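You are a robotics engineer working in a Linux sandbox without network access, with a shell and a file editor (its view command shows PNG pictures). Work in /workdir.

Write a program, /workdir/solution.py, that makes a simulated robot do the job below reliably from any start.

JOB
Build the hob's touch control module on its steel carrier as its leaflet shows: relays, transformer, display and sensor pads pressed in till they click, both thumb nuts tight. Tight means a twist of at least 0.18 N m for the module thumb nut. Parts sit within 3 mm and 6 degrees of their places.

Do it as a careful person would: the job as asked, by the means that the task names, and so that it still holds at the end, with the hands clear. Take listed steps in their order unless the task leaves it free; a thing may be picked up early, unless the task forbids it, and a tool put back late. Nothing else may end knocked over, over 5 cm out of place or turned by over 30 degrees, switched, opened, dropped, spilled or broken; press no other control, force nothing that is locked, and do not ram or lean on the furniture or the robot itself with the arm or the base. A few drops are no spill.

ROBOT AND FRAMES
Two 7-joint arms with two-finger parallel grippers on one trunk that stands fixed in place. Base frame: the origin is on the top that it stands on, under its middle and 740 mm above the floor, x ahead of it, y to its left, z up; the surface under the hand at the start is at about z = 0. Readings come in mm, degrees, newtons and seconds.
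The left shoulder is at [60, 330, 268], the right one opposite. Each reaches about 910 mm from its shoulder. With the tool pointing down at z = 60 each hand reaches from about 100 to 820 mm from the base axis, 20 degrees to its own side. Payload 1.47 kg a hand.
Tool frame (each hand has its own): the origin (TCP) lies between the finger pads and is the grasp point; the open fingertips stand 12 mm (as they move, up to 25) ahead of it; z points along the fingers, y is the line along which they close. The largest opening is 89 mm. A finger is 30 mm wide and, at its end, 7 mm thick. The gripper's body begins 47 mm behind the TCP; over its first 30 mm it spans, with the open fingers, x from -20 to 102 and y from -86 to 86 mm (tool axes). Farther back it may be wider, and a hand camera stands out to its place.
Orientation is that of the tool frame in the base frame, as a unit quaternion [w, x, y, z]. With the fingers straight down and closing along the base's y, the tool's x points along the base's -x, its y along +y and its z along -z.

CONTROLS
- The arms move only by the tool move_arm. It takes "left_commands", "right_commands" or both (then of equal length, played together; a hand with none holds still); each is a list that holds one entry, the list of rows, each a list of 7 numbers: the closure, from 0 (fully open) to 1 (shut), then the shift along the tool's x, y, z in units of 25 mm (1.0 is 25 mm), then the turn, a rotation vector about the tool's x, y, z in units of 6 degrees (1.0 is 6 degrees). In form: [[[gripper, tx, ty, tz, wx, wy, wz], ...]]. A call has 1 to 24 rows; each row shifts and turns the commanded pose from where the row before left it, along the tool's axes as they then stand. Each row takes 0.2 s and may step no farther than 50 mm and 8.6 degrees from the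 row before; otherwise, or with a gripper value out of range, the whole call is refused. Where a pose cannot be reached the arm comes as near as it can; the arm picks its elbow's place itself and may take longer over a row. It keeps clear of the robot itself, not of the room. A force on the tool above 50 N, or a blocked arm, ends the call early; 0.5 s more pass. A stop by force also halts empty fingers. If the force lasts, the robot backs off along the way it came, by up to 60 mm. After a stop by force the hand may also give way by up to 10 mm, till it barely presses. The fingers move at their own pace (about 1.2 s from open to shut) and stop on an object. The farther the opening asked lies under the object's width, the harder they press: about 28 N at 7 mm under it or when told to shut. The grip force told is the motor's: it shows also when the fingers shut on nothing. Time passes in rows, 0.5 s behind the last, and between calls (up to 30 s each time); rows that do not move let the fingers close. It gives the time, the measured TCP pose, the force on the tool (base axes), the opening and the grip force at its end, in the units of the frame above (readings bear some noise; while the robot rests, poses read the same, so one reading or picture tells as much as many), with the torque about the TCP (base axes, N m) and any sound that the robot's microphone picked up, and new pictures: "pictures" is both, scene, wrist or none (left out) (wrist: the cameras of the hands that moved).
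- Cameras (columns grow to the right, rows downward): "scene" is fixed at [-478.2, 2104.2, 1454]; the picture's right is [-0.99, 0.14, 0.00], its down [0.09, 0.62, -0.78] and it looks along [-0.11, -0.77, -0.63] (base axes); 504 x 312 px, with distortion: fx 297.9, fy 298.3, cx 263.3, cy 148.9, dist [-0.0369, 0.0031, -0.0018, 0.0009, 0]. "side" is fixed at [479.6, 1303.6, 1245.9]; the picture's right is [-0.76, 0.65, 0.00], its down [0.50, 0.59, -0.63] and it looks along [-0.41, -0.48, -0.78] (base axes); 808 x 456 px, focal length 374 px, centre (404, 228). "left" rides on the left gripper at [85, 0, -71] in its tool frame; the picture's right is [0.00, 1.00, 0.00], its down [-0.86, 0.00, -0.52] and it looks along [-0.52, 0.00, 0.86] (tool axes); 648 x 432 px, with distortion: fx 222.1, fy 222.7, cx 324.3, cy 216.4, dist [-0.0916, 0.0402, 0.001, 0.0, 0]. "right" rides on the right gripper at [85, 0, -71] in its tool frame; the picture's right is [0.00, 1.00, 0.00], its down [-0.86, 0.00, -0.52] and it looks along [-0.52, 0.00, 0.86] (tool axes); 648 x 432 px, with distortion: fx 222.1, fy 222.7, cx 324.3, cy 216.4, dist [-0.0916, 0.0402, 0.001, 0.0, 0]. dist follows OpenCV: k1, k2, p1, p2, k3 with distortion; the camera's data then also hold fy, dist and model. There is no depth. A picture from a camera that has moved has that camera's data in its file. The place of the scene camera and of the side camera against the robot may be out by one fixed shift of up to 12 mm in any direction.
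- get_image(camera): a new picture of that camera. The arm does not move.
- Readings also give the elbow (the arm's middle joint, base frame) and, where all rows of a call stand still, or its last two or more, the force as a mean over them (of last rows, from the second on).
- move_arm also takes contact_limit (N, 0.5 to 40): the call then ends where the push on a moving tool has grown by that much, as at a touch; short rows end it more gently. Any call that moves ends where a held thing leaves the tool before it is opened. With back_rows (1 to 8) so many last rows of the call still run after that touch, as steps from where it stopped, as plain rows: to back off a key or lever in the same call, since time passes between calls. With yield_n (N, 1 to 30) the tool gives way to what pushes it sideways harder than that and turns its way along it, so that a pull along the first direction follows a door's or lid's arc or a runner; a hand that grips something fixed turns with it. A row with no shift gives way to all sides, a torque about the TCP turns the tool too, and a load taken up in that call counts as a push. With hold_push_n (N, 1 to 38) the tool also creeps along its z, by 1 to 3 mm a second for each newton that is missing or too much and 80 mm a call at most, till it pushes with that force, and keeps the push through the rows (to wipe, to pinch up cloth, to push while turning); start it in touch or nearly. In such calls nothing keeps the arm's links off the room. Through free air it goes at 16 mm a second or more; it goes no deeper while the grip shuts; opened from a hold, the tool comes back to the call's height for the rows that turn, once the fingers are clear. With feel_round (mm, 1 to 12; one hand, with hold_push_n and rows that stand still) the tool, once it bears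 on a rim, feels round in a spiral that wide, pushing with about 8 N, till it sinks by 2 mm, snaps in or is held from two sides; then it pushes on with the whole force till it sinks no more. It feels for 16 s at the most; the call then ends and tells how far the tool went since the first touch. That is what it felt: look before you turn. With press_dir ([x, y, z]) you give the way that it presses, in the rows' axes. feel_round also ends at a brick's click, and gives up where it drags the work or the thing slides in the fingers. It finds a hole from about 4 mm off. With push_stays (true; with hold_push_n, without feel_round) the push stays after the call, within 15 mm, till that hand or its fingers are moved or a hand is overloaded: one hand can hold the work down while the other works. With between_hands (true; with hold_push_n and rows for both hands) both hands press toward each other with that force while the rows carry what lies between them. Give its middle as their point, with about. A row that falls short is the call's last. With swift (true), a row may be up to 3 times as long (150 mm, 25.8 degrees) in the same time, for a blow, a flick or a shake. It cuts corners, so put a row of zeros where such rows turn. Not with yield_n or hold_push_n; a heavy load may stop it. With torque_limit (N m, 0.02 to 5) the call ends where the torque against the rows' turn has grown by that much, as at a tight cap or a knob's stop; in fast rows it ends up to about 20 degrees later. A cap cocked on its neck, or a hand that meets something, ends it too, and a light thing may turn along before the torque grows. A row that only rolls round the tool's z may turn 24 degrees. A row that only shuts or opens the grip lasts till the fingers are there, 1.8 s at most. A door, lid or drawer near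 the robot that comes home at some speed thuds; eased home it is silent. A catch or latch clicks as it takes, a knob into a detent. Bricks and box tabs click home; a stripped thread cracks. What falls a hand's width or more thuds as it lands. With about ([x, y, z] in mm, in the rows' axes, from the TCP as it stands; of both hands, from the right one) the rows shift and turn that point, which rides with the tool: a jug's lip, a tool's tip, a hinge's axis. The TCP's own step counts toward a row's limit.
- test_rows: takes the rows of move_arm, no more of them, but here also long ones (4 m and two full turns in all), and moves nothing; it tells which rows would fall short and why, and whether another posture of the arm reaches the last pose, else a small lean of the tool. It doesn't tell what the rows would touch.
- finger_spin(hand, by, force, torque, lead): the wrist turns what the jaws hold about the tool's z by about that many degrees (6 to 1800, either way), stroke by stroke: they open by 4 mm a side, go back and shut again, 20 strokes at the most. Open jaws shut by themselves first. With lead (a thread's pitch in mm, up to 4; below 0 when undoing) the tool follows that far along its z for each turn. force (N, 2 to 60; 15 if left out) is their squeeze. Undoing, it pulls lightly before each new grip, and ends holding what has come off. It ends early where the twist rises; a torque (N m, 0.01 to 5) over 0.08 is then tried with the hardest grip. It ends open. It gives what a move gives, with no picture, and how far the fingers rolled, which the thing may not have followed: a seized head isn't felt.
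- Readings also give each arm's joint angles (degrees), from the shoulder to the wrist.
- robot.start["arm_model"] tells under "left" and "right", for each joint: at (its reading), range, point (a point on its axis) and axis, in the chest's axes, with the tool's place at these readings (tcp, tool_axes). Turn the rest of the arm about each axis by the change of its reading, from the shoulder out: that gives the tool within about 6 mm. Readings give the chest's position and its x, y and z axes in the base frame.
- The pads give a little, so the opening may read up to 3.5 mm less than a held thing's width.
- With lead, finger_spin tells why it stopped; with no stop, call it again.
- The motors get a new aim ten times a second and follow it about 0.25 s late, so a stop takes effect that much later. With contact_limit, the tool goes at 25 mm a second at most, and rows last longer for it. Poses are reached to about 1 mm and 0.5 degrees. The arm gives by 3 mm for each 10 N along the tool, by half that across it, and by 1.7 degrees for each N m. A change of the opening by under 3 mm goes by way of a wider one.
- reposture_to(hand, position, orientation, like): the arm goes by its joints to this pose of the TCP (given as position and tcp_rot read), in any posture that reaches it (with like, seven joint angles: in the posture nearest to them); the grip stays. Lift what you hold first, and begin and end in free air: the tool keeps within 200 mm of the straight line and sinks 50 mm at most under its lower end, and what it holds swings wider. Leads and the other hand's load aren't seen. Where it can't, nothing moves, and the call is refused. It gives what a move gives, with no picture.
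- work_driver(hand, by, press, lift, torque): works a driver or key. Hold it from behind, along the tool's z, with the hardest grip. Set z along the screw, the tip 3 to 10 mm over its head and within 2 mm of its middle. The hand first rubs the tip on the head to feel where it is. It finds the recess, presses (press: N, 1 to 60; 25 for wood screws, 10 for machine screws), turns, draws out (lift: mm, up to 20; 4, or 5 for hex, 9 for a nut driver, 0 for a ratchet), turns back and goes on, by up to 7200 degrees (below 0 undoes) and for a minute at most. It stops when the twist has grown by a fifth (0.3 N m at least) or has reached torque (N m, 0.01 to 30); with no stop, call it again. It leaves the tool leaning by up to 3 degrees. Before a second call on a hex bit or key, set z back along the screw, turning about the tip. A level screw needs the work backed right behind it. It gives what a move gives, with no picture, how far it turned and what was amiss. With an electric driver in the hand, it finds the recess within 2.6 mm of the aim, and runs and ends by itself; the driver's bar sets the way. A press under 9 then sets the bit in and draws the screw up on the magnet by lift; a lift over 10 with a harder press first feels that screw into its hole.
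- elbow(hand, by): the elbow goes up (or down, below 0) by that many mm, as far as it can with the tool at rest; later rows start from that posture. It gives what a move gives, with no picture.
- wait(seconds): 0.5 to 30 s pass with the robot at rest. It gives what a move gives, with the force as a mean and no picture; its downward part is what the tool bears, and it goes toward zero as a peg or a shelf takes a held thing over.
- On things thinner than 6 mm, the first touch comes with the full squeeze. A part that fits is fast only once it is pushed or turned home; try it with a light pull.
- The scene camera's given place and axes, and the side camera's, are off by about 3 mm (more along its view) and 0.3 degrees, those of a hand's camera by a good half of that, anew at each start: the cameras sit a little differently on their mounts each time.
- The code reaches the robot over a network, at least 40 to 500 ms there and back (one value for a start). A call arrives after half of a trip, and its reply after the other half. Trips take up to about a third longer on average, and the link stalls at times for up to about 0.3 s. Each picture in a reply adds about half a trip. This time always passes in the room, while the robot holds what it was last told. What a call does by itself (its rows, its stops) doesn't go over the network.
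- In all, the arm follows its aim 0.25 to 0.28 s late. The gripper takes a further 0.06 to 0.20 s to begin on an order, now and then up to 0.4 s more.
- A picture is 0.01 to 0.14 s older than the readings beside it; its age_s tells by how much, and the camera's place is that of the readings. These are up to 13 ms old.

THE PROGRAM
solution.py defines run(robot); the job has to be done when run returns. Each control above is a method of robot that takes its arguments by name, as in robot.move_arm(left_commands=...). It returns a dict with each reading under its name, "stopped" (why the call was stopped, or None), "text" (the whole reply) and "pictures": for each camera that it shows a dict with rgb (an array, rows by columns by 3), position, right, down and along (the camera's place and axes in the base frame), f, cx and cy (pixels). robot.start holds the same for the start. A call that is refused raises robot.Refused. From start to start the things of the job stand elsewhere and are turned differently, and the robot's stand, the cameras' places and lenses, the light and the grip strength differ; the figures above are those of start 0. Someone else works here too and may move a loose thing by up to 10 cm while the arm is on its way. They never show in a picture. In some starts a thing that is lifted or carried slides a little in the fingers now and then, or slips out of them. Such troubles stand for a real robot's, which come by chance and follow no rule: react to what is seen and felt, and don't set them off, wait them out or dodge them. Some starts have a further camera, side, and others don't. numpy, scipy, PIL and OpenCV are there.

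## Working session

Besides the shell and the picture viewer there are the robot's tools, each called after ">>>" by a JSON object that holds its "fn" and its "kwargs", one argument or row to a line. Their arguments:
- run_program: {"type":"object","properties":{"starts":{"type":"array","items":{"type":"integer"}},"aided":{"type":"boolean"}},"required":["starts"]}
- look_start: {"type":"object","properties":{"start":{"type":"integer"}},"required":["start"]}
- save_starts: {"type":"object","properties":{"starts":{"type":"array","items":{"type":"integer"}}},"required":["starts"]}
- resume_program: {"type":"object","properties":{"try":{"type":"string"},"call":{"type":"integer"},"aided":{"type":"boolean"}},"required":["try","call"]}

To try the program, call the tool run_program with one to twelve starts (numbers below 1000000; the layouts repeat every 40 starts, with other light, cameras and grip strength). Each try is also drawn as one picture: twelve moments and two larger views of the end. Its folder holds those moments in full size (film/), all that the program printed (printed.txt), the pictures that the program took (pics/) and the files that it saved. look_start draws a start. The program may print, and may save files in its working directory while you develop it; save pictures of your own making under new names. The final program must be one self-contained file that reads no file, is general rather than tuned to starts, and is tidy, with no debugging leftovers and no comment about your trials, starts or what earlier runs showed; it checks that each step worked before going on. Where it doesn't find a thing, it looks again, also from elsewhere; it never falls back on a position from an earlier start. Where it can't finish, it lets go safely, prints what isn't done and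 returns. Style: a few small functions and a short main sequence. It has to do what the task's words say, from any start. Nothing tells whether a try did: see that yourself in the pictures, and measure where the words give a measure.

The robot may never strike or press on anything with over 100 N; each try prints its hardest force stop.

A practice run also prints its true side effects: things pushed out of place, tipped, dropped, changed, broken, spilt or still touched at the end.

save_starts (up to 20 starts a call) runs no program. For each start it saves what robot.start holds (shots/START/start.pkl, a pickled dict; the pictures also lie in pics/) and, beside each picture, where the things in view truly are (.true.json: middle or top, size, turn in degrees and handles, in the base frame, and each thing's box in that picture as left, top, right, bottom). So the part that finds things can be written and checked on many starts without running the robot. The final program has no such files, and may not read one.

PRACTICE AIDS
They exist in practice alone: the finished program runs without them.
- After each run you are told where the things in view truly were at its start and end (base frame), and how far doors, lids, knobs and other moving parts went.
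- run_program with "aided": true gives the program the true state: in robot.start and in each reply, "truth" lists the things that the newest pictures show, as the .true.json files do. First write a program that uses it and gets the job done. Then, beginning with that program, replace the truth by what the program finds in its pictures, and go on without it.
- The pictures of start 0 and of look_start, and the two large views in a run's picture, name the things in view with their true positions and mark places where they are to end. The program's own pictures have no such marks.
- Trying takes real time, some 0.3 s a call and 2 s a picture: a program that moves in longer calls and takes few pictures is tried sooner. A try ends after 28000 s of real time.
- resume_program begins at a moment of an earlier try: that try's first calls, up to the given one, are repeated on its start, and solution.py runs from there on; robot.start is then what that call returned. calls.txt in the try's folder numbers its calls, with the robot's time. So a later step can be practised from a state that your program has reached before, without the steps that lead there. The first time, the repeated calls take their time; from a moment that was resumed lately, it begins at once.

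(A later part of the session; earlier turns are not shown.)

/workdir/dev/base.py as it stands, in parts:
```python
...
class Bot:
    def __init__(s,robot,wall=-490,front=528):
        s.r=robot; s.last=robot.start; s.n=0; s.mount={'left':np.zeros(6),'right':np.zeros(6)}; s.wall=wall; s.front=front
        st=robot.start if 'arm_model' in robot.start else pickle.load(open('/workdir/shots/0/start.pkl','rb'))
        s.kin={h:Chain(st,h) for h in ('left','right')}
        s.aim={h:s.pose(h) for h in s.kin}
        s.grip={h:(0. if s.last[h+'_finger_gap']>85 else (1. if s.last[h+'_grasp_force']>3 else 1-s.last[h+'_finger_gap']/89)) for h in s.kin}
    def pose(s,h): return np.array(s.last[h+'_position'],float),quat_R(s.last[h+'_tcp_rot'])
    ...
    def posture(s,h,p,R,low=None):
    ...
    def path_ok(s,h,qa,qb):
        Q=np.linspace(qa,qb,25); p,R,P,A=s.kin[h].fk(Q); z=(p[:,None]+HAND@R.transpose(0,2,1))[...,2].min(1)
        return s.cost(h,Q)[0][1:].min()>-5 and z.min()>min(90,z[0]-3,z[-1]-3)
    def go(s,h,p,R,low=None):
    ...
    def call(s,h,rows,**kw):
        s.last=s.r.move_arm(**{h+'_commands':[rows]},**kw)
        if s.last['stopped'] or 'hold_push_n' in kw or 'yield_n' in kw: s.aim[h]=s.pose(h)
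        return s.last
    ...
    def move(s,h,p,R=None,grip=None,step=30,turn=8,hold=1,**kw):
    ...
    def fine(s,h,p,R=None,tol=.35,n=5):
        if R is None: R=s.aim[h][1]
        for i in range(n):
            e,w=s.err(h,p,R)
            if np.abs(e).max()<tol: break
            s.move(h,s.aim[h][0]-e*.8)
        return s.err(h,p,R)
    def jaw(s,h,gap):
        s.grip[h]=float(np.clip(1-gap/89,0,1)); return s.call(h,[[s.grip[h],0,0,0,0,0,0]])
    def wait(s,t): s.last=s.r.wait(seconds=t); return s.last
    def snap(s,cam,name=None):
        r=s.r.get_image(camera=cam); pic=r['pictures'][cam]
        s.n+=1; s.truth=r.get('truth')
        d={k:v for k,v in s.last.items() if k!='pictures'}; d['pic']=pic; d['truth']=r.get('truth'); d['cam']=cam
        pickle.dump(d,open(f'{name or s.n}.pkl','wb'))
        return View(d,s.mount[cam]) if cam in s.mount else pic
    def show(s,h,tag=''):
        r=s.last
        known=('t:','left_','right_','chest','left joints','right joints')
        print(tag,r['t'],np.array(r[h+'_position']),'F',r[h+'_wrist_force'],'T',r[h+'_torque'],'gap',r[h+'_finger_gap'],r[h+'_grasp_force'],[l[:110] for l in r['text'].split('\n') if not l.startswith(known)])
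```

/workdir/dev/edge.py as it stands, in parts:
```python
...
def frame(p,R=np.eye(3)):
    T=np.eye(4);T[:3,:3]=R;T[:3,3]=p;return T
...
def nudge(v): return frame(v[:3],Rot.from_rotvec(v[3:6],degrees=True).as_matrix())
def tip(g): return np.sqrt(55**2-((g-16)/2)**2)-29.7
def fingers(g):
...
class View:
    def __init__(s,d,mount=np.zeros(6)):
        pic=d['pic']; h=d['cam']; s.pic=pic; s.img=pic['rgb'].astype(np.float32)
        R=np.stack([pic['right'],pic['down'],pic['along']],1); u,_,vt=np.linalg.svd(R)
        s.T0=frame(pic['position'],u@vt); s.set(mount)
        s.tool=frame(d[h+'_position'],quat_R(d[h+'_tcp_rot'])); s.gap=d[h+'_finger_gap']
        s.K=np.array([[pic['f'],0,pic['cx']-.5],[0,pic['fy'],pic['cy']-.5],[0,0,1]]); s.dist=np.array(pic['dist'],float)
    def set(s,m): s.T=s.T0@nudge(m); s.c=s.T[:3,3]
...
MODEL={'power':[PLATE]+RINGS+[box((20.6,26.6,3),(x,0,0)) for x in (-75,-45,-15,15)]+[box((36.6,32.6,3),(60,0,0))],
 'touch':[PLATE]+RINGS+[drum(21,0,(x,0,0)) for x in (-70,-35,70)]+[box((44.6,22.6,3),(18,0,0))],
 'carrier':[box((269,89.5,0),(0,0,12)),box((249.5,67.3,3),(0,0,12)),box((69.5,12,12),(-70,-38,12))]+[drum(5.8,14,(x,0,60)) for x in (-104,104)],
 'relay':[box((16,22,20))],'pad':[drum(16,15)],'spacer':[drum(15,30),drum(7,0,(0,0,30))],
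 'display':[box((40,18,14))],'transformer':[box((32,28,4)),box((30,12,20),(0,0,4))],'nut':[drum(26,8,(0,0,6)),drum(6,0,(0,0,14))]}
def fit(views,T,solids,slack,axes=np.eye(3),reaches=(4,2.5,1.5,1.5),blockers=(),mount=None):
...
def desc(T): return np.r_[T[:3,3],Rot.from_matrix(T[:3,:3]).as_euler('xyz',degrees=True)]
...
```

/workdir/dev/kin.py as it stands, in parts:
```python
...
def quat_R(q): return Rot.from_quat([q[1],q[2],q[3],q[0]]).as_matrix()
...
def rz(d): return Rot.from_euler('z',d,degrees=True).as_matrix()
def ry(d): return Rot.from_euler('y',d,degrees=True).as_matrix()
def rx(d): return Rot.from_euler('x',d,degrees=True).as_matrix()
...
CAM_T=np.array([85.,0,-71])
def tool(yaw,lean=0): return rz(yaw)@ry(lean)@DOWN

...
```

View /tmp/m.png

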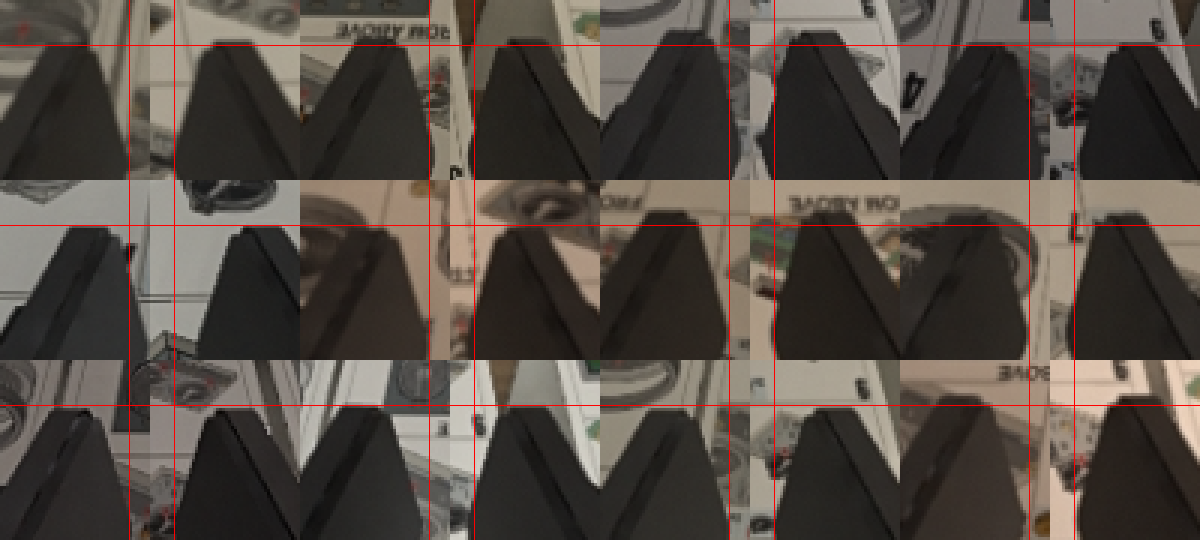

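```bash
cd /workdir
python3 - <<'E'
s=open('/workdir/dev/edge.py').read()
s=s.replace("def __init__(s,d,mount=np.zeros(6)):","def __init__(s,d,mount=np.zeros(6),bias=np.zeros(3)):")
s=s.replace("s.T0=frame(pic['position'],u@vt); s.set(mount)","s.T0=frame(pic['position']-bias,u@vt); s.set(mount)")
s=s.replace("s.tool=frame(d[h+'_position'],quat_R(d[h+'_tcp_rot']));","s.tool=s.T0@np.linalg.inv(NOMINAL); s.off=s.tool[:3,3]+bias-d[h+'_position'];")
s=s.replace("def tip(g)","NOMINAL=frame(CAM_T,ry(-31.13)@rz(90))\ndef tip(g)")
open('/workdir/dev/edge.py','w').write(s)
s=open('/workdir/dev/base.py').read()
a=s.index("    def snap("); e=s.index("    def show(")
s=s[:a]+'''    def snap(s,h,name=None):
        r=s.call(h,[[s.grip[h],0,0,0,0,0,0]],pictures='wrist')
        if h not in r['pictures']: print('no pic',r['pictures'].keys()); r=dict(r,**s.r.get_image(camera=h))
        s.n+=1; s.truth=r.get('truth')
        d={k:v for k,v in s.last.items() if k!='pictures'}; d['pic']=r['pictures'][h]; d['cam']=h
        pickle.dump(d,open(f'{name or s.n}.pkl','wb'))
        s.offs[h].append(View(d).off)
        return View(d,s.mount[h],np.mean(s.offs[h],0))
'''+s[e:]
s=s.replace("s.n=0;","s.n=0; s.offs={'left':[],'right':[]};")
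open('/workdir/dev/base.py','w').write(s)
E
cat runs/008_start0/calls.txt | tail -9
cat > solution.py <<'E'
import sys; sys.path.insert(0,'/workdir/dev')
from base import *
def run(robot):
    b=Bot(robot); h='left'
    b.move(h,b.aim[h][0]+[0,0,8]); R=b.aim[h][1]
    for i in range(3): v=b.snap(h); print(v.off)
    c=np.array([365.9,106.1,96.])
    for name,off,kw in [('plain',(0,0),dict(contact_limit=20)),('plain',(0,1.5),dict(contact_limit=20)),('yield',(0,1.5),dict(contact_limit=15,yield_n=2)),('yield',(1.5,0),dict(contact_limit=15,yield_n=2)),('feel',(0,-2.5),None),('feel',(2.5,0),None)]:
        p=c+[*off,0]; b.move(h,p,R); e=b.fine(h,p,R)[0]
        try:
            if kw: b.move(h,b.aim[h][0]-[0,0,14],step=2,**kw)
            else:
                b.move(h,b.aim[h][0]-[0,0,14],step=2,contact_limit=3); b.show(h,'  touch')
                b.call(h,[[1,0,0,0,0,0,0]]*4,hold_push_n=8,feel_round=4)
        except robot.Refused as x: print(x)
        b.show(h,f'{name} {off} {e}')
        p=b.pose(h)[0]; b.move(h,[p[0],p[1],96],step=5)
    v=b.snap(h); Th,q=fit([v],v.tool@frame((0,0,14.6),rx(180)),MODEL['power'],(3,2,3,3,3,3)); print('   ',desc(np.linalg.inv(v.tool)@Th),q)
    print(b.last['text'])
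E
```

```text
20 33.8 s move_arm
21 34.8 s move_arm
22 35.9 s move_arm
23 36.9 s move_arm
24 38.0 s move_arm
25 39.0 s move_arm
26 39.2 s get_image
27 40.7 s move_arm
28 40.8 s get_image
```

>>> {"fn": "resume_program", "kwargs": {
  "try": "runs/008_start0",
  "call": 28,
  "aided": true
}}

```text
start 0: the program ran to its end; ended at 122 s after 51 calls; force stops 0; side effects: tm power is still touched; picture: runs/009_start0/film.png
truly, at the start (base frame, mm): module carrier middle [366.0, 106.0, 37.0], turned 164.0 degrees; brown power board middle [319.0, 430.0, 28.0], turned -89.0 degrees; green touch board middle [429.0, 432.0, 29.0], turned -89.0 degrees; white spacer middle [347.0, 254.0, 15.0], turned 169.0 degrees; white spacer middle [302.0, -295.0, 15.0], turned 32.0 degrees; blue relay middle [179.0, -171.0, 10.0], turned -115.0 degrees; blue relay middle [440.0, -340.0, 10.0], turned -56.0 degrees; blue relay middle [223.0, -17.0, 8.0], turned -161.0 degrees; small transformer middle [308.0, -40.0, 21.0], turned 69.0 degrees; digit display middle [277.0, -128.0, 16.0], turned -79.0 degrees; sensor pad middle [188.0, 4.0, 8.0], turned -71.0 degrees; sensor pad middle [459.0, -202.0, 8.0], turned -55.0 degrees; sensor pad middle [485.0, -36.0, 8.0], turned 101.0 degrees; module thumb nut middle [457.0, -91.0, 8.0], turned 168.0 degrees; module thumb nut middle [376.0, -21.0, 7.0], turned 13.0 degrees; leaflet middle [625.0, -267.0, 133.0], turned -90.0 degrees
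truly, at the end (base frame, mm): module carrier middle [366.0, 106.0, 37.0], turned 164.0 degrees; brown power board middle [368.0, 106.0, 84.0], turned 164.0 degrees; green touch board middle [429.0, 432.0, 29.0], turned -89.0 degrees; white spacer middle [347.0, 254.0, 15.0], turned 169.0 degrees; white spacer middle [302.0, -295.0, 15.0], turned 32.0 degrees; blue relay middle [440.0, -340.0, 10.0], turned -56.0 degrees; blue relay middle [223.0, -17.0, 8.0], turned -161.0 degrees; small transformer middle [308.0, -40.0, 21.0], turned 69.0 degrees; digit display middle [277.0, -128.0, 16.0], turned -79.0 degrees; sensor pad middle [188.0, 4.0, 8.0], turned -71.0 degrees; sensor pad middle [459.0, -202.0, 8.0], turned -55.0 degrees; sensor pad middle [485.0, -36.0, 8.0], turned 101.0 degrees; module thumb nut middle [457.0, -91.0, 8.0], turned 168.0 degrees; module thumb nut middle [376.0, -21.0, 7.0], turned 13.0 degrees; leaflet middle [625.0, 160.0, 133.0], turned -90.0 degrees; kit board with a blue mat middle [334.0, -160.0, 11.0], turned -90.0 degrees
 106.5  83. ] F [-0.4, -0.5, -0.6] T [0.0, -0.04, 0.1] gap 55.9 27.6 []
plain (0, 1.5) [0.  0.2 0.3] 60.1 [365.6 107.6  83.7] F [0.0, -0.7, 4.5] T [0.12, 0.49, -0.08] gap 55.9 27.6 []
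yield (0, 1.5) [-0.5  0.1 -1.1] 70.2 [365.4 107.9  83.9] F [1.1, 0.4, 2.8] T [0.03, 0.3, -0.01] gap 55.9 27.7 []
off by [-1.94  1.04 -2.88] [ 0.11 -0.02 -0.34] []
off by [-2.34  1.36 -3.52] [ 0.11 -0.02 -0.34] []
off by [-2.74  1.28 -3.66] [ 0.24  0.08 -0.11] []
off by [-3.24  0.78 -1.56] [-0.14 -1.02  0.25] []
yield (1.5, 0) [-0.5  0.  -0.3] 80.3 [366.4 105.6  83.8] F [-5.0, 1.0, 0.0] T [0.04, 0.12, 0.0] gap 55.9 27.1 []
  touch 89.3 [367.3 102.7  95.5] F [-0.1, 0.6, 0.3] T [0.0, -0.08, -0.04] gap 55.9 26.9 ['stopped in row 3 (left hand): the force on the tool changed by as much as was asked; the commanded pose now li']
feel (0, -2.5) [ 0.9 -0.3  0.6] 98.7 [365.5 105.   40.5] F [0.8, 0.1, -0.3] T [0.05, 0.1, 0.02] gap 55.9 27.4 ['the left tool went since the first touch: [-2.5, 3.7, -52.5]', 'stopped in row 4 (left hand): it sank and bears again, or is held from two sides; the commanded pose is now th']
  touch 110.0 [368.1 105.2  91.3] F [1.0, -0.4, -0.3] T [-0.04, -0.14, -0.01] gap 55.9 27.4 ['stopped in row 5 (left hand): the force on the tool changed by as much as was asked; the commanded pose now li']
feel (2.5, 0) [-0.4 -0.2 -0.3] 118.1 [366.  105.1  40.3] F [0.6, 0.2, -0.1] T [0.05, 0.02, -0.06] gap 55.9 27.2 ['the left tool went since the first touch: [-3.6, 0.8, -50.1]', 'stopped in row 4 (left hand): it sank and bears again, or is held from two sides; the commanded pose is now th']
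    [   0.54   -0.16   11.28 -179.76    0.1    -0.14] 0.97
t: 122.3
left_position: [367.8, 105.8, 96.4]
left_tcp_rot: [-0.001, 0.134, 0.991, -0.004]
left_wrist_force: [0.1, 0.4, -1.1]
left_mean force: [-0.13, 0.05, -0.69]
left_torque: [-0.01, -0.02, 0.0]
left_finger_gap: 55.9
left_grasp_force: 26.9
left_joint angles: [110.3, -15.1, -75.5, 145.1, -22.0, 40.7, -143.1]
left_elbow: [129.7, 372.6, 552.8]
right_position: [416.4, -201.7, 276.3]
right_tcp_rot: [0.0, 0.0, 1.0, 0.0]
right_wrist_force: [0.8, -0.2, 0.5]
right_mean force: [0.09, -0.22, -0.23]
right_torque: [-0.01, -0.02, 0.02]
right_finger_gap: 88.7
right_grasp_force: 0.1
right_joint angles: [34.6, -19.6, -12.9, 128.1, -4.5, 71.1, -156.2]
right_elbow: [26.0, -367.6, 561.8]
left joints allow a turn about the tool's z of: [60.0, -330.0]
chest position: [-0.1, -0.0, 267.9]
chest axes: [[1.0, 0.0, 0.0], [0.0, 1.0, 0.0], [0.0, 0.0, 1.0]]
```

```bash
cd /workdir
cat > dev/exp.py <<'E'
from base import *
def calib(b,h,T,model,yaws,z=115):
    vs=[]
    for yaw in yaws:
        R=tool(yaw,15)
        if b.go(h,np.array([*T[:2,3],z])-R[:,0]*[35,35,0],R): vs.append(b.snap(h))
    T,q=fit(vs,T,MODEL[model],(5,5,2,.1,.1,3),mount=b.mount[h],reaches=(6,4,2.5,1.5,1.5)); print('calib',desc(T),q,b.mount[h]); return T
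def pick(b,h,kind,c,yaw,width,up,tyaw):
    R=tool(tyaw); T=frame(c,rz(yaw))
    z=c[2]+up+tip(width)
    b.jaw(h,width+16)
    b.go(h,[c[0],c[1],115],R,low=[c[0],c[1],z]); b.move(h,[c[0],c[1],z+30]); v=b.snap(h)
    T,q=fit([v],T,MODEL[kind],(3,3,.01,.01,.01,3)); print(kind,desc(T),q)
    p=np.r_[T[:2,3],z]; b.move(h,p); b.fine(h,p,tol=.6,n=2)
    b.jaw(h,0); b.show(h,'grip'); v=b.snap(h,kind+'_grip')
    T,q=fit([v],T,MODEL[kind],(3,3,.01,.01,.01,3)); H=np.linalg.inv(v.tool)@T; print('  in hand',desc(H),q)
    b.move(h,[c[0],c[1],125]); b.snap(h,kind+'_lift')
    return H
def park(b,h):
    b.go(h,[260,480,300] if h=='left' else [380,-300,330],tool(180))
E
cat > solution.py <<'E'
import sys; sys.path.insert(0,'/workdir/dev')
from exp import *
def run(robot):
    b=Bot(robot); h='left'
    b.move(h,[366,106,96]); b.move(h,[366,106,78],step=2,contact_limit=3)
    b.call(h,[[1,0,0,0,0,0,0]]*4,hold_push_n=8,feel_round=4); b.show(h,'seat')
    b.jaw(h,70); b.move(h,b.aim[h][0]+[0,0,90]); b.snap(h)
    print([ (t['name'],t['foot_top_z']) for t in b.truth if 'board' in t['name']])
    park(b,'left'); h='right'
    B=calib(b,h,frame((366,106,28),rz(164)),'power',(120,200,290),130)
    H=pick(b,h,'relay',(440,-340,0),-56,22,6,-56)
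    # show the underside to the left camera
    b.go(h,[300,20,230],tool(90+180,80))
    R=tool(90,60); b.go('left',np.array([300,150,260])-R@CAM_T+[0,0,0],R) if False else None
    R=tool(270,-60)
    print(b.pose(h)[1])
    pickle.dump((b.mount,H,B),open('state.pkl','wb'))
    Rl=tool(90,-15); 
    Rl=tool(270,45); c=np.array([300,20,230])+[0,175,15]
    b.go(h,[300,20,230],tool(270,80))
    b.go('left',c-tool(90,45)@CAM_T,tool(90,45)); b.snap('left','under')
E
python3 - <<'E'
import sys; sys.path.insert(0,'/workdir/dev')
from edge import *
print(tool(270,80)); print(tool(90,45)); print(tool(90,45)@CAM_T)
E
```

```text
[[ 0.    1.    0.  ]
 [ 0.17 -0.    0.98]
 [ 0.98  0.   -0.17]]
[[-0.   -1.   -0.  ]
 [-0.71  0.   -0.71]
 [ 0.71  0.   -0.71]]
[ -0.    -9.9  110.31]
```

>>> {"fn": "resume_program", "kwargs": {
  "try": "runs/008_start0",
  "call": 28,
  "aided": true
}}

```text
start 0: the program ran to its end; ended at 109 s after 28 calls; force stops 0; side effects: tm relay is still touched; picture: runs/010_start0/film.png
truly, at the start (base frame, mm): module carrier middle [366.0, 106.0, 37.0], turned 164.0 degrees; brown power board middle [319.0, 430.0, 28.0], turned -89.0 degrees; green touch board middle [429.0, 432.0, 29.0], turned -89.0 degrees; white spacer middle [347.0, 254.0, 15.0], turned 169.0 degrees; white spacer middle [302.0, -295.0, 15.0], turned 32.0 degrees; blue relay middle [179.0, -171.0, 10.0], turned -115.0 degrees; blue relay middle [440.0, -340.0, 10.0], turned -56.0 degrees; blue relay middle [223.0, -17.0, 8.0], turned -161.0 degrees; small transformer middle [308.0, -40.0, 21.0], turned 69.0 degrees; digit display middle [277.0, -128.0, 16.0], turned -79.0 degrees; sensor pad middle [188.0, 4.0, 8.0], turned -71.0 degrees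; sensor pad middle [459.0, -202.0, 8.0], turned -55.0 degrees; sensor pad middle [485.0, -36.0, 8.0], turned 101.0 degrees; module thumb nut middle [457.0, -91.0, 8.0], turned 168.0 degrees; module thumb nut middle [376.0, -21.0, 7.0], turned 13.0 degrees; leaflet middle [625.0, -267.0, 133.0], turned -90.0 degrees
truly, at the end (base frame, mm): module carrier middle [365.0, 106.0, 37.0], turned 164.0 degrees; brown power board middle [364.0, 107.0, 28.0], turned 165.0 degrees; green touch board middle [429.0, 432.0, 29.0], turned -89.0 degrees; white spacer middle [347.0, 254.0, 15.0], turned 169.0 degrees; white spacer middle [302.0, -295.0, 15.0], turned 32.0 degrees; blue relay middle [179.0, -171.0, 10.0], turned -115.0 degrees; blue relay middle [441.0, -342.0, 105.0], turned -56.0 degrees; blue relay middle [223.0, -17.0, 8.0], turned -161.0 degrees; blue relay middle [150.0, -53.0, 10.0], turned -71.0 degrees; small transformer middle [308.0, -40.0, 21.0], turned 69.0 degrees; digit display middle [277.0, -128.0, 16.0], turned -79.0 degrees; sensor pad middle [188.0, 4.0, 8.0], turned -71.0 degrees; sensor pad middle [459.0, -202.0, 8.0], turned -55.0 degrees; sensor pad middle [485.0, -36.0, 8.0], turned 101.0 degrees; module thumb nut middle [457.0, -91.0, 8.0], turned 168.0 degrees; module thumb nut middle [376.0, -21.0, 7.0], turned 13.0 degrees
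off by [-1.3 -0.3 -3.2] [-0.02 -0.11  0.  ] []
seat 64.8 [365.4 106.4  39.6] F [-0.2, 0.8, 6.6] T [0.04, -0.03, -0.25] gap 56.4 27.4 ['the left tool went since the first touch: [0.0, 1.0, -1.4]']
[('brown power board', [24.0, 31.0]), ('green touch board', [24.0, 34.0])]
calib [364.36 106.63  29.32  -0.02   0.02 164.46] 0.97 [-0.12 -0.24  1.85  0.11 -0.12 -0.02]
relay [ 440.13 -340.86   -0.     -0.     -0.    -55.94] 0.93
grip 99.9 [ 439.7 -341.    31.1] F [-0.4, 0.5, 0.2] T [0.02, -0.01, 0.0] gap 22.0 28.0 []
  in hand [ -0.87   0.32  31.33 179.77  -0.18 178.98] 0.55
refused it found no way there; nothing moved
[[-0.56  0.83  0.  ]
 [ 0.83  0.56  0.  ]
 [ 0.    0.   -1.  ]]
refused it found no way there; nothing moved
```

```bash
cd /workdir && python3 - <<'E'
import sys; sys.path.insert(0,'/workdir/dev')
from base import *
class R: start=pickle.load(open('/workdir/runs/010_start0/relay_lift.pkl','rb'))
b=Bot(R); h='right'
q=b.posture(h,np.array([300,20,230.]),tool(270,80)); print(b.q(h),q,b.path_ok(h,b.q(h),q))
p,R_,P,A=b.kin[h].fk(np.linspace(b.q(h),q,8)); print(np.c_[p,P[:,3],P[:,5]].round())
print(b.q('left'),b.pose('left')[0],R.start['left_elbow'])
E
python3 - <<'E'
import pickle,cv2,numpy as np
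ims=[cv2.resize(pickle.load(open(f'/workdir/runs/010_start0/{n}.pkl','rb'))['pic']['rgb'][200:340,254:394,::-1],None,fx=4,fy=4,interpolation=cv2.INTER_CUBIC) for n in ('relay_grip','relay_lift')]
cv2.imwrite('/tmp/m.png',np.hstack(ims))
E
```

```text
[   0.9   -7.8   -2.7  143.9   -0.5   43.9 -125.3] [ -4.96  20.69  25.01 154.22 -72.97 -69.72   4.05] False
[[ 441. -342.  125.   72. -332.  565.  365. -340.  372.]
 [ 488. -329.  115.   93. -329.  564.  366. -323.  343.]
 [ 522. -285.  112.  114. -326.  561.  364. -306.  315.]
 [ 532. -215.  113.  134. -324.  556.  358. -291.  287.]
 [ 511. -133.  121.  154. -322.  550.  349. -276.  262.]
 [ 458.  -56.  142.  173. -321.  543.  337. -262.  238.]
 [ 383.   -1.  178.  192. -321.  535.  322. -249.  217.]
 [ 300.   20.  230.  209. -321.  525.  305. -236.  198.]]
[-36.9 -46.3   0.  142.9   0.1  83.3 -36.9] [260.  480.  299.5] [-85.2, 224.4, 507.0]
```

View /tmp/m.png

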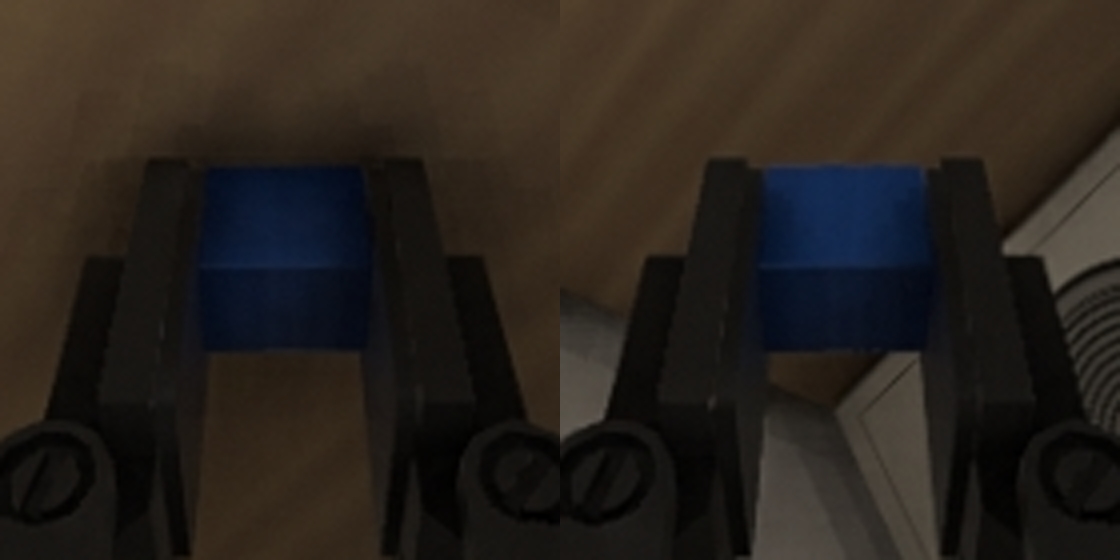

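```bash
cd /workdir; ls; ls dev runs; wc -l dev/*.py; cat solution.py
```

```text
dev
pics
runs
shots
solution.py
start0
dev:
__pycache__
alltruth.py
base.py
calib1.py
edge.py
exp.py
kin.py
mont.py
vis.py

runs:
002_start1
004_start0
005_start0
006_start0
007_start0
008_start0
009_start0
010_start0
   17 dev/alltruth.py
  101 dev/base.py
   37 dev/calib1.py
  106 dev/edge.py
   20 dev/exp.py
   41 dev/kin.py
   11 dev/mont.py
   21 dev/vis.py
  354 total
import sys; sys.path.insert(0,'/workdir/dev')
from exp import *
def run(robot):
    b=Bot(robot); h='left'
    b.move(h,[366,106,96]); b.move(h,[366,106,78],step=2,contact_limit=3)
    b.call(h,[[1,0,0,0,0,0,0]]*4,hold_push_n=8,feel_round=4); b.show(h,'seat')
    b.jaw(h,70); b.move(h,b.aim[h][0]+[0,0,90]); b.snap(h)
    print([ (t['name'],t['foot_top_z']) for t in b.truth if 'board' in t['name']])
    park(b,'left'); h='right'
    B=calib(b,h,frame((366,106,28),rz(164)),'power',(120,200,290),130)
    H=pick(b,h,'relay',(440,-340,0),-56,22,6,-56)
    # show the underside to the left camera
    b.go(h,[300,20,230],tool(90+180,80))
    R=tool(90,60); b.go('left',np.array([300,150,260])-R@CAM_T+[0,0,0],R) if False else None
    R=tool(270,-60)
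    print(b.pose(h)[1])
    pickle.dump((b.mount,H,B),open('state.pkl','wb'))
    Rl=tool(90,-15); 
    Rl=tool(270,45); c=np.array([300,20,230])+[0,175,15]
    b.go(h,[300,20,230],tool(270,80))
    b.go('left',c-tool(90,45)@CAM_T,tool(90,45)); b.snap('left','under')
```

```bash
cd /workdir; cat dev/kin.py dev/edge.py
```

```text
import numpy as np, cv2, pickle, os, time
from scipy.spatial.transform import Rotation as Rot
np.set_printoptions(precision=2,suppress=True,linewidth=150)
def quat_R(q): return Rot.from_quat([q[1],q[2],q[3],q[0]]).as_matrix()
def R_quat(R):
    x,y,z,w=Rot.from_matrix(R).as_quat(); return [float(w),float(x),float(y),float(z)]
def rz(d): return Rot.from_euler('z',d,degrees=True).as_matrix()
def ry(d): return Rot.from_euler('y',d,degrees=True).as_matrix()
def rx(d): return Rot.from_euler('x',d,degrees=True).as_matrix()
DOWN=np.diag([-1.,1,-1])
CAM_T=np.array([85.,0,-71])
def tool(yaw,lean=0): return rz(yaw)@ry(lean)@DOWN

class Chain:
    def __init__(s,start,h):
        m=start['arm_model'][h]
        c=np.array(start['chest position'])
        s.q0=np.array(m['at']); s.lim=np.array(m['range']); s.ax=np.array(m['axis']); s.ax/=np.linalg.norm(s.ax,axis=1)[:,None]
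        s.pt=np.array(m['point'])+c; s.tcp=np.array(m['tcp'])+c; s.R=np.array(m['tool_axes']).T
        s.K=np.cross(np.eye(3),s.ax[:,None])
    def fk(s,q):
        a=np.radians(q-s.q0)[...,None,None]
        Rs=np.eye(3)+np.sin(a)*s.K+(1-np.cos(a))*(s.K@s.K)
        R=np.broadcast_to(np.eye(3),(len(q),3,3));t=np.zeros((len(q),3));P=[];A=[]
        for i in range(7):
            P.append(R@s.pt[i]+t);A.append(R@s.ax[i])
            R=R@Rs[:,i]; t=P[-1]-R@s.pt[i]
        return R@s.tcp+t,R@s.R,np.stack(P,1),np.stack(A,1)
    def seeds(s,p,R):
        w=p-R[:,2]*247-s.pt[0]
        az=np.degrees(np.arctan2(w[1],w[0]))*np.sign(s.ax[0,2])
        return np.array([[az-sw,j2,sw,130,j5,j6,0] for sw in (0,-30,30,-60,60,-90,90) for j2 in (-30,0,35) for j5,j6 in ((0,60),(0,-50),(90,60),(-90,60))],float)
    def ik(s,p,R,q):
        for it in range(25):
            pc,Rc,P,A=s.fk(q)
            e=np.hstack([(p-pc)/300,Rot.from_matrix(R@Rc.transpose(0,2,1)).as_rotvec()])
            J=np.concatenate([np.cross(A,pc[:,None]-P)/300,A],2)
            d=np.degrees((J@np.linalg.solve(J.transpose(0,2,1)@J+1e-3*np.eye(6),e[...,None]))[...,0])
            q=q+d/np.maximum(1,np.abs(d).max(1,keepdims=True)/40)
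            if np.abs(e).max()<1e-3: break
        return q,np.abs(e).max(1)<3e-3
from kin import *
from scipy.optimize import least_squares
def box(size,at=(0,0,0)):
    """centre x,y and bottom z"""
    return np.array([[x,y,z] for x in (-.5,.5) for y in (-.5,.5) for z in (0,1)])*size+at
def drum(d,h,at=(0,0,0),n=24):
    a=np.arange(n)*2*np.pi/n
    return np.array([[np.cos(t)/2,np.sin(t)/2,z] for t in a for z in ((0,1) if h else (0,))])*(d*1.004,d*1.004,h)+at
def frame(p,R=np.eye(3)):
    T=np.eye(4);T[:3,:3]=R;T[:3,3]=p;return T
def apply(T,X): return X@T[:3,:3].T+T[:3,3]
def nudge(v): return frame(v[:3],Rot.from_rotvec(v[3:6],degrees=True).as_matrix())
NOMINAL=frame(CAM_T,ry(-31.13)@rz(90))
def tip(g): return np.sqrt(55**2-((g-16)/2)**2)-29.7
def fingers(g):
    t=tip(g)
    out=[]
    for s in (-1,1):
        out.append(box((32,13,48),(0,s*(g/2+5.5),t-47)))
        out.append(box((36,70,40),(0,s*(g/2+35),t-75)))
    return out+[box((76,172,30),(0,0,-77))]
class View:
    def __init__(s,d,mount=np.zeros(6),bias=np.zeros(3)):
        pic=d['pic']; h=d['cam']; s.pic=pic; s.img=pic['rgb'].astype(np.float32)
        R=np.stack([pic['right'],pic['down'],pic['along']],1); u,_,vt=np.linalg.svd(R)
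        s.T0=frame(pic['position']-bias,u@vt); s.set(mount)
        s.tool=s.T0@np.linalg.inv(NOMINAL); s.off=s.tool[:3,3]+bias-d[h+'_position']; s.gap=d[h+'_finger_gap']
        s.K=np.array([[pic['f'],0,pic['cx']-.5],[0,pic['fy'],pic['cy']-.5],[0,0,1]]); s.dist=np.array(pic['dist'],float)
    def set(s,m): s.T=s.T0@nudge(m); s.c=s.T[:3,3]
    def project(s,X):
        C=(X-s.c)@s.T[:3,:3]; xy=C[...,:2]/np.maximum(C[...,2:],1); r2=np.minimum((xy**2).sum(-1,keepdims=True),9)
        k1,k2,p1,p2,k3=s.dist
        xy=xy*(1+r2*(k1+r2*(k2+r2*k3))+2*(xy@[p2,p1])[...,None])+r2*[p2,p1]
        return xy*[s.K[0,0],s.K[1,1]]+s.K[:2,2]
    def rays(s,uv):
        xy=cv2.undistortPointsIter(np.asarray(uv,float).reshape(-1,1,2),s.K,s.dist,None,None,(3,40,1e-6))[:,0]
        return np.c_[xy,np.ones(len(xy))]@s.T[:3,:3].T
    def sample(s,uv,img=None):
        uv=uv.astype(np.float32); return cv2.remap(s.img if img is None else img,uv[...,0],uv[...,1],cv2.INTER_CUBIC,borderMode=cv2.BORDER_REPLICATE)
def hidden(c,X,T,solids,grow=0.):
    Ti=np.linalg.inv(T); o=apply(Ti,c); D=apply(Ti,X)-o; D=np.where(np.abs(D)<1e-9,1e-9,D)
    out=np.zeros(len(X),bool)
    for V in solids:
        a,b=(V.min(0)-grow-o)/D,(V.max(0)+grow-o)/D
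        t0,t1=np.minimum(a,b).max(1),np.maximum(a,b).min(1)
        out|=(t0<t1)&(t0<.998)&(t1>0)
    return out
def outline(view,T,solids,blockers=()):
    """samples: (solid k, i, j, share)"""
    S=[]
    for k,V in enumerate(solids):
        uv=view.project(apply(T,V)); h=cv2.convexHull(uv.astype(np.float32),returnPoints=False)[:,0]
        for i,j in zip(h,np.roll(h,-1)):
            L=np.linalg.norm(uv[i]-uv[j]); n=int(np.clip(L/3,1,25)); m=min(.5,1.5/max(L,.1))
            if L>.8: S+=[(k,i,j,f) for f in (np.linspace(m,1-m,n) if n>1 else [.5])]
    S=np.array(S); off=np.cumsum([0]+[len(V) for V in solids]); A=np.vstack(solids)
    k=S[:,0].astype(int); i=off[k]+S[:,1].astype(int); j=off[k]+S[:,2].astype(int); f=S[:,3:]
    X=apply(T,A[i]*(1-f)+A[j]*f); uv=view.project(X)
    t=view.project(X+1e-3*(A[j]-A[i])@T[:3,:3].T)-uv; t/=np.linalg.norm(t,axis=1,keepdims=True)
    n=np.c_[t[:,1],-t[:,0]]
    ok=(uv>4).all(1)&(uv<(643,372)).all(1)&~hidden(view.c,X,view.tool,fingers(view.gap),1)
    for m,V in enumerate(solids):
        if np.ptp(V[:,2])>0: ok&=~(hidden(view.c,X,T,[V],-.1)&(k!=m))
    for Tb,sol in blockers: ok&=~hidden(view.c,X,Tb,sol,.5)
    return i[ok],j[ok],f[ok],uv[ok],n[ok],k[ok]
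def edges(view,uv,n,reach):
    s=np.arange(-reach-1,reach+1.01,.25)
    P=view.sample(uv[:,None]+s[:,None]*n[:,None]); G=np.linalg.norm(P[:,4:]-P[:,:-4],axis=2); s=s[2:-2]
    peak=(G[:,1:-1]>=G[:,:-2])&(G[:,1:-1]>G[:,2:])
    m=np.argmax(peak*G[:,1:-1]*np.exp(-.5*(s[1:-1]/reach)**2),1)+1; r=np.arange(len(G))
    a,b,c=G[r,m-1],G[r,m],G[r,m+1]
    return s[m]+.25*np.clip((a-c)/np.minimum(2*(a-2*b+c),-1e-6),-1,1), b*peak.any(1)
def draw(view,T,solids,im=None,scale=3,col=(0,0,255),blockers=()):
    if im is None: im=cv2.resize(view.pic['rgb'][...,::-1],None,fx=scale,fy=scale,interpolation=cv2.INTER_CUBIC)
    for u in outline(view,T,solids,blockers)[3]: cv2.circle(im,tuple(np.round((u+.5)*scale-.5).astype(int)),1,col,-1)
    return im

RINGS=[drum(15,0,(x,0,0)) for x in (-104,104)]
PLATE=box((240,56,4),(0,0,-4))
MODEL={'power':[PLATE]+RINGS+[box((20.6,26.6,3),(x,0,0)) for x in (-75,-45,-15,15)]+[box((36.6,32.6,3),(60,0,0))],
 'touch':[PLATE]+RINGS+[drum(21,0,(x,0,0)) for x in (-70,-35,70)]+[box((44.6,22.6,3),(18,0,0))],
 'carrier':[box((269,89.5,0),(0,0,12)),box((249.5,67.3,3),(0,0,12)),box((69.5,12,12),(-70,-38,12))]+[drum(5.8,14,(x,0,60)) for x in (-104,104)],
 'relay':[box((16,22,20))],'pad':[drum(16,15)],'spacer':[drum(15,30),drum(7,0,(0,0,30))],
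 'display':[box((40,18,14))],'transformer':[box((32,28,4)),box((30,12,20),(0,0,4))],'nut':[drum(26,8,(0,0,6)),drum(6,0,(0,0,14))]}
def fit(views,T,solids,slack,axes=np.eye(3),reaches=(4,2.5,1.5,1.5),blockers=(),mount=None):
    slack=np.array(slack,float); x=np.zeros(6 if mount is None else 12)
    def pose(x): return frame(T[:3,3]+axes@(x[:3]*slack[:3]),Rot.from_rotvec(axes@(x[3:6]*slack[3:]),degrees=True).as_matrix()@T[:3,:3])
    A=np.vstack(solids)
    for reach in reaches:
        obs=[];total=0
        for v in views:
            i,j,f,uv,n,k=outline(v,pose(x),solids,blockers); total+=len(i)
            if len(i)==0: continue
            d,g=edges(v,uv,n,reach); ok=g>5
            obs.append((v,(A[i]*(1-f)+A[j]*f)[ok],(uv+d[:,None]*n)[ok],n[ok]))
        def res(x):
            if mount is not None:
                for v in views: v.set(mount+x[6:]*(2,2,2,.2,.2,.2))
            Tx=pose(x)
            return np.concatenate([((v.project(apply(Tx,X))-uv)*n).sum(1) for v,X,uv,n in obs]+[x*.3])
        r=least_squares(res,x,loss='cauchy',f_scale=.15*reach+.1,max_nfev=20); x=r.x
    e=res(x)[:-len(x)]; quality=(np.abs(e)<.6).sum()/max(total,1)
    if mount is not None: mount+=x[6:]*(2,2,2,.2,.2,.2)
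    return pose(x),round(float(quality),2)
def desc(T): return np.r_[T[:3,3],Rot.from_matrix(T[:3,:3]).as_euler('xyz',degrees=True)]
def yaw_of(T): return np.degrees(np.arctan2(T[1,0],T[0,0]))
```

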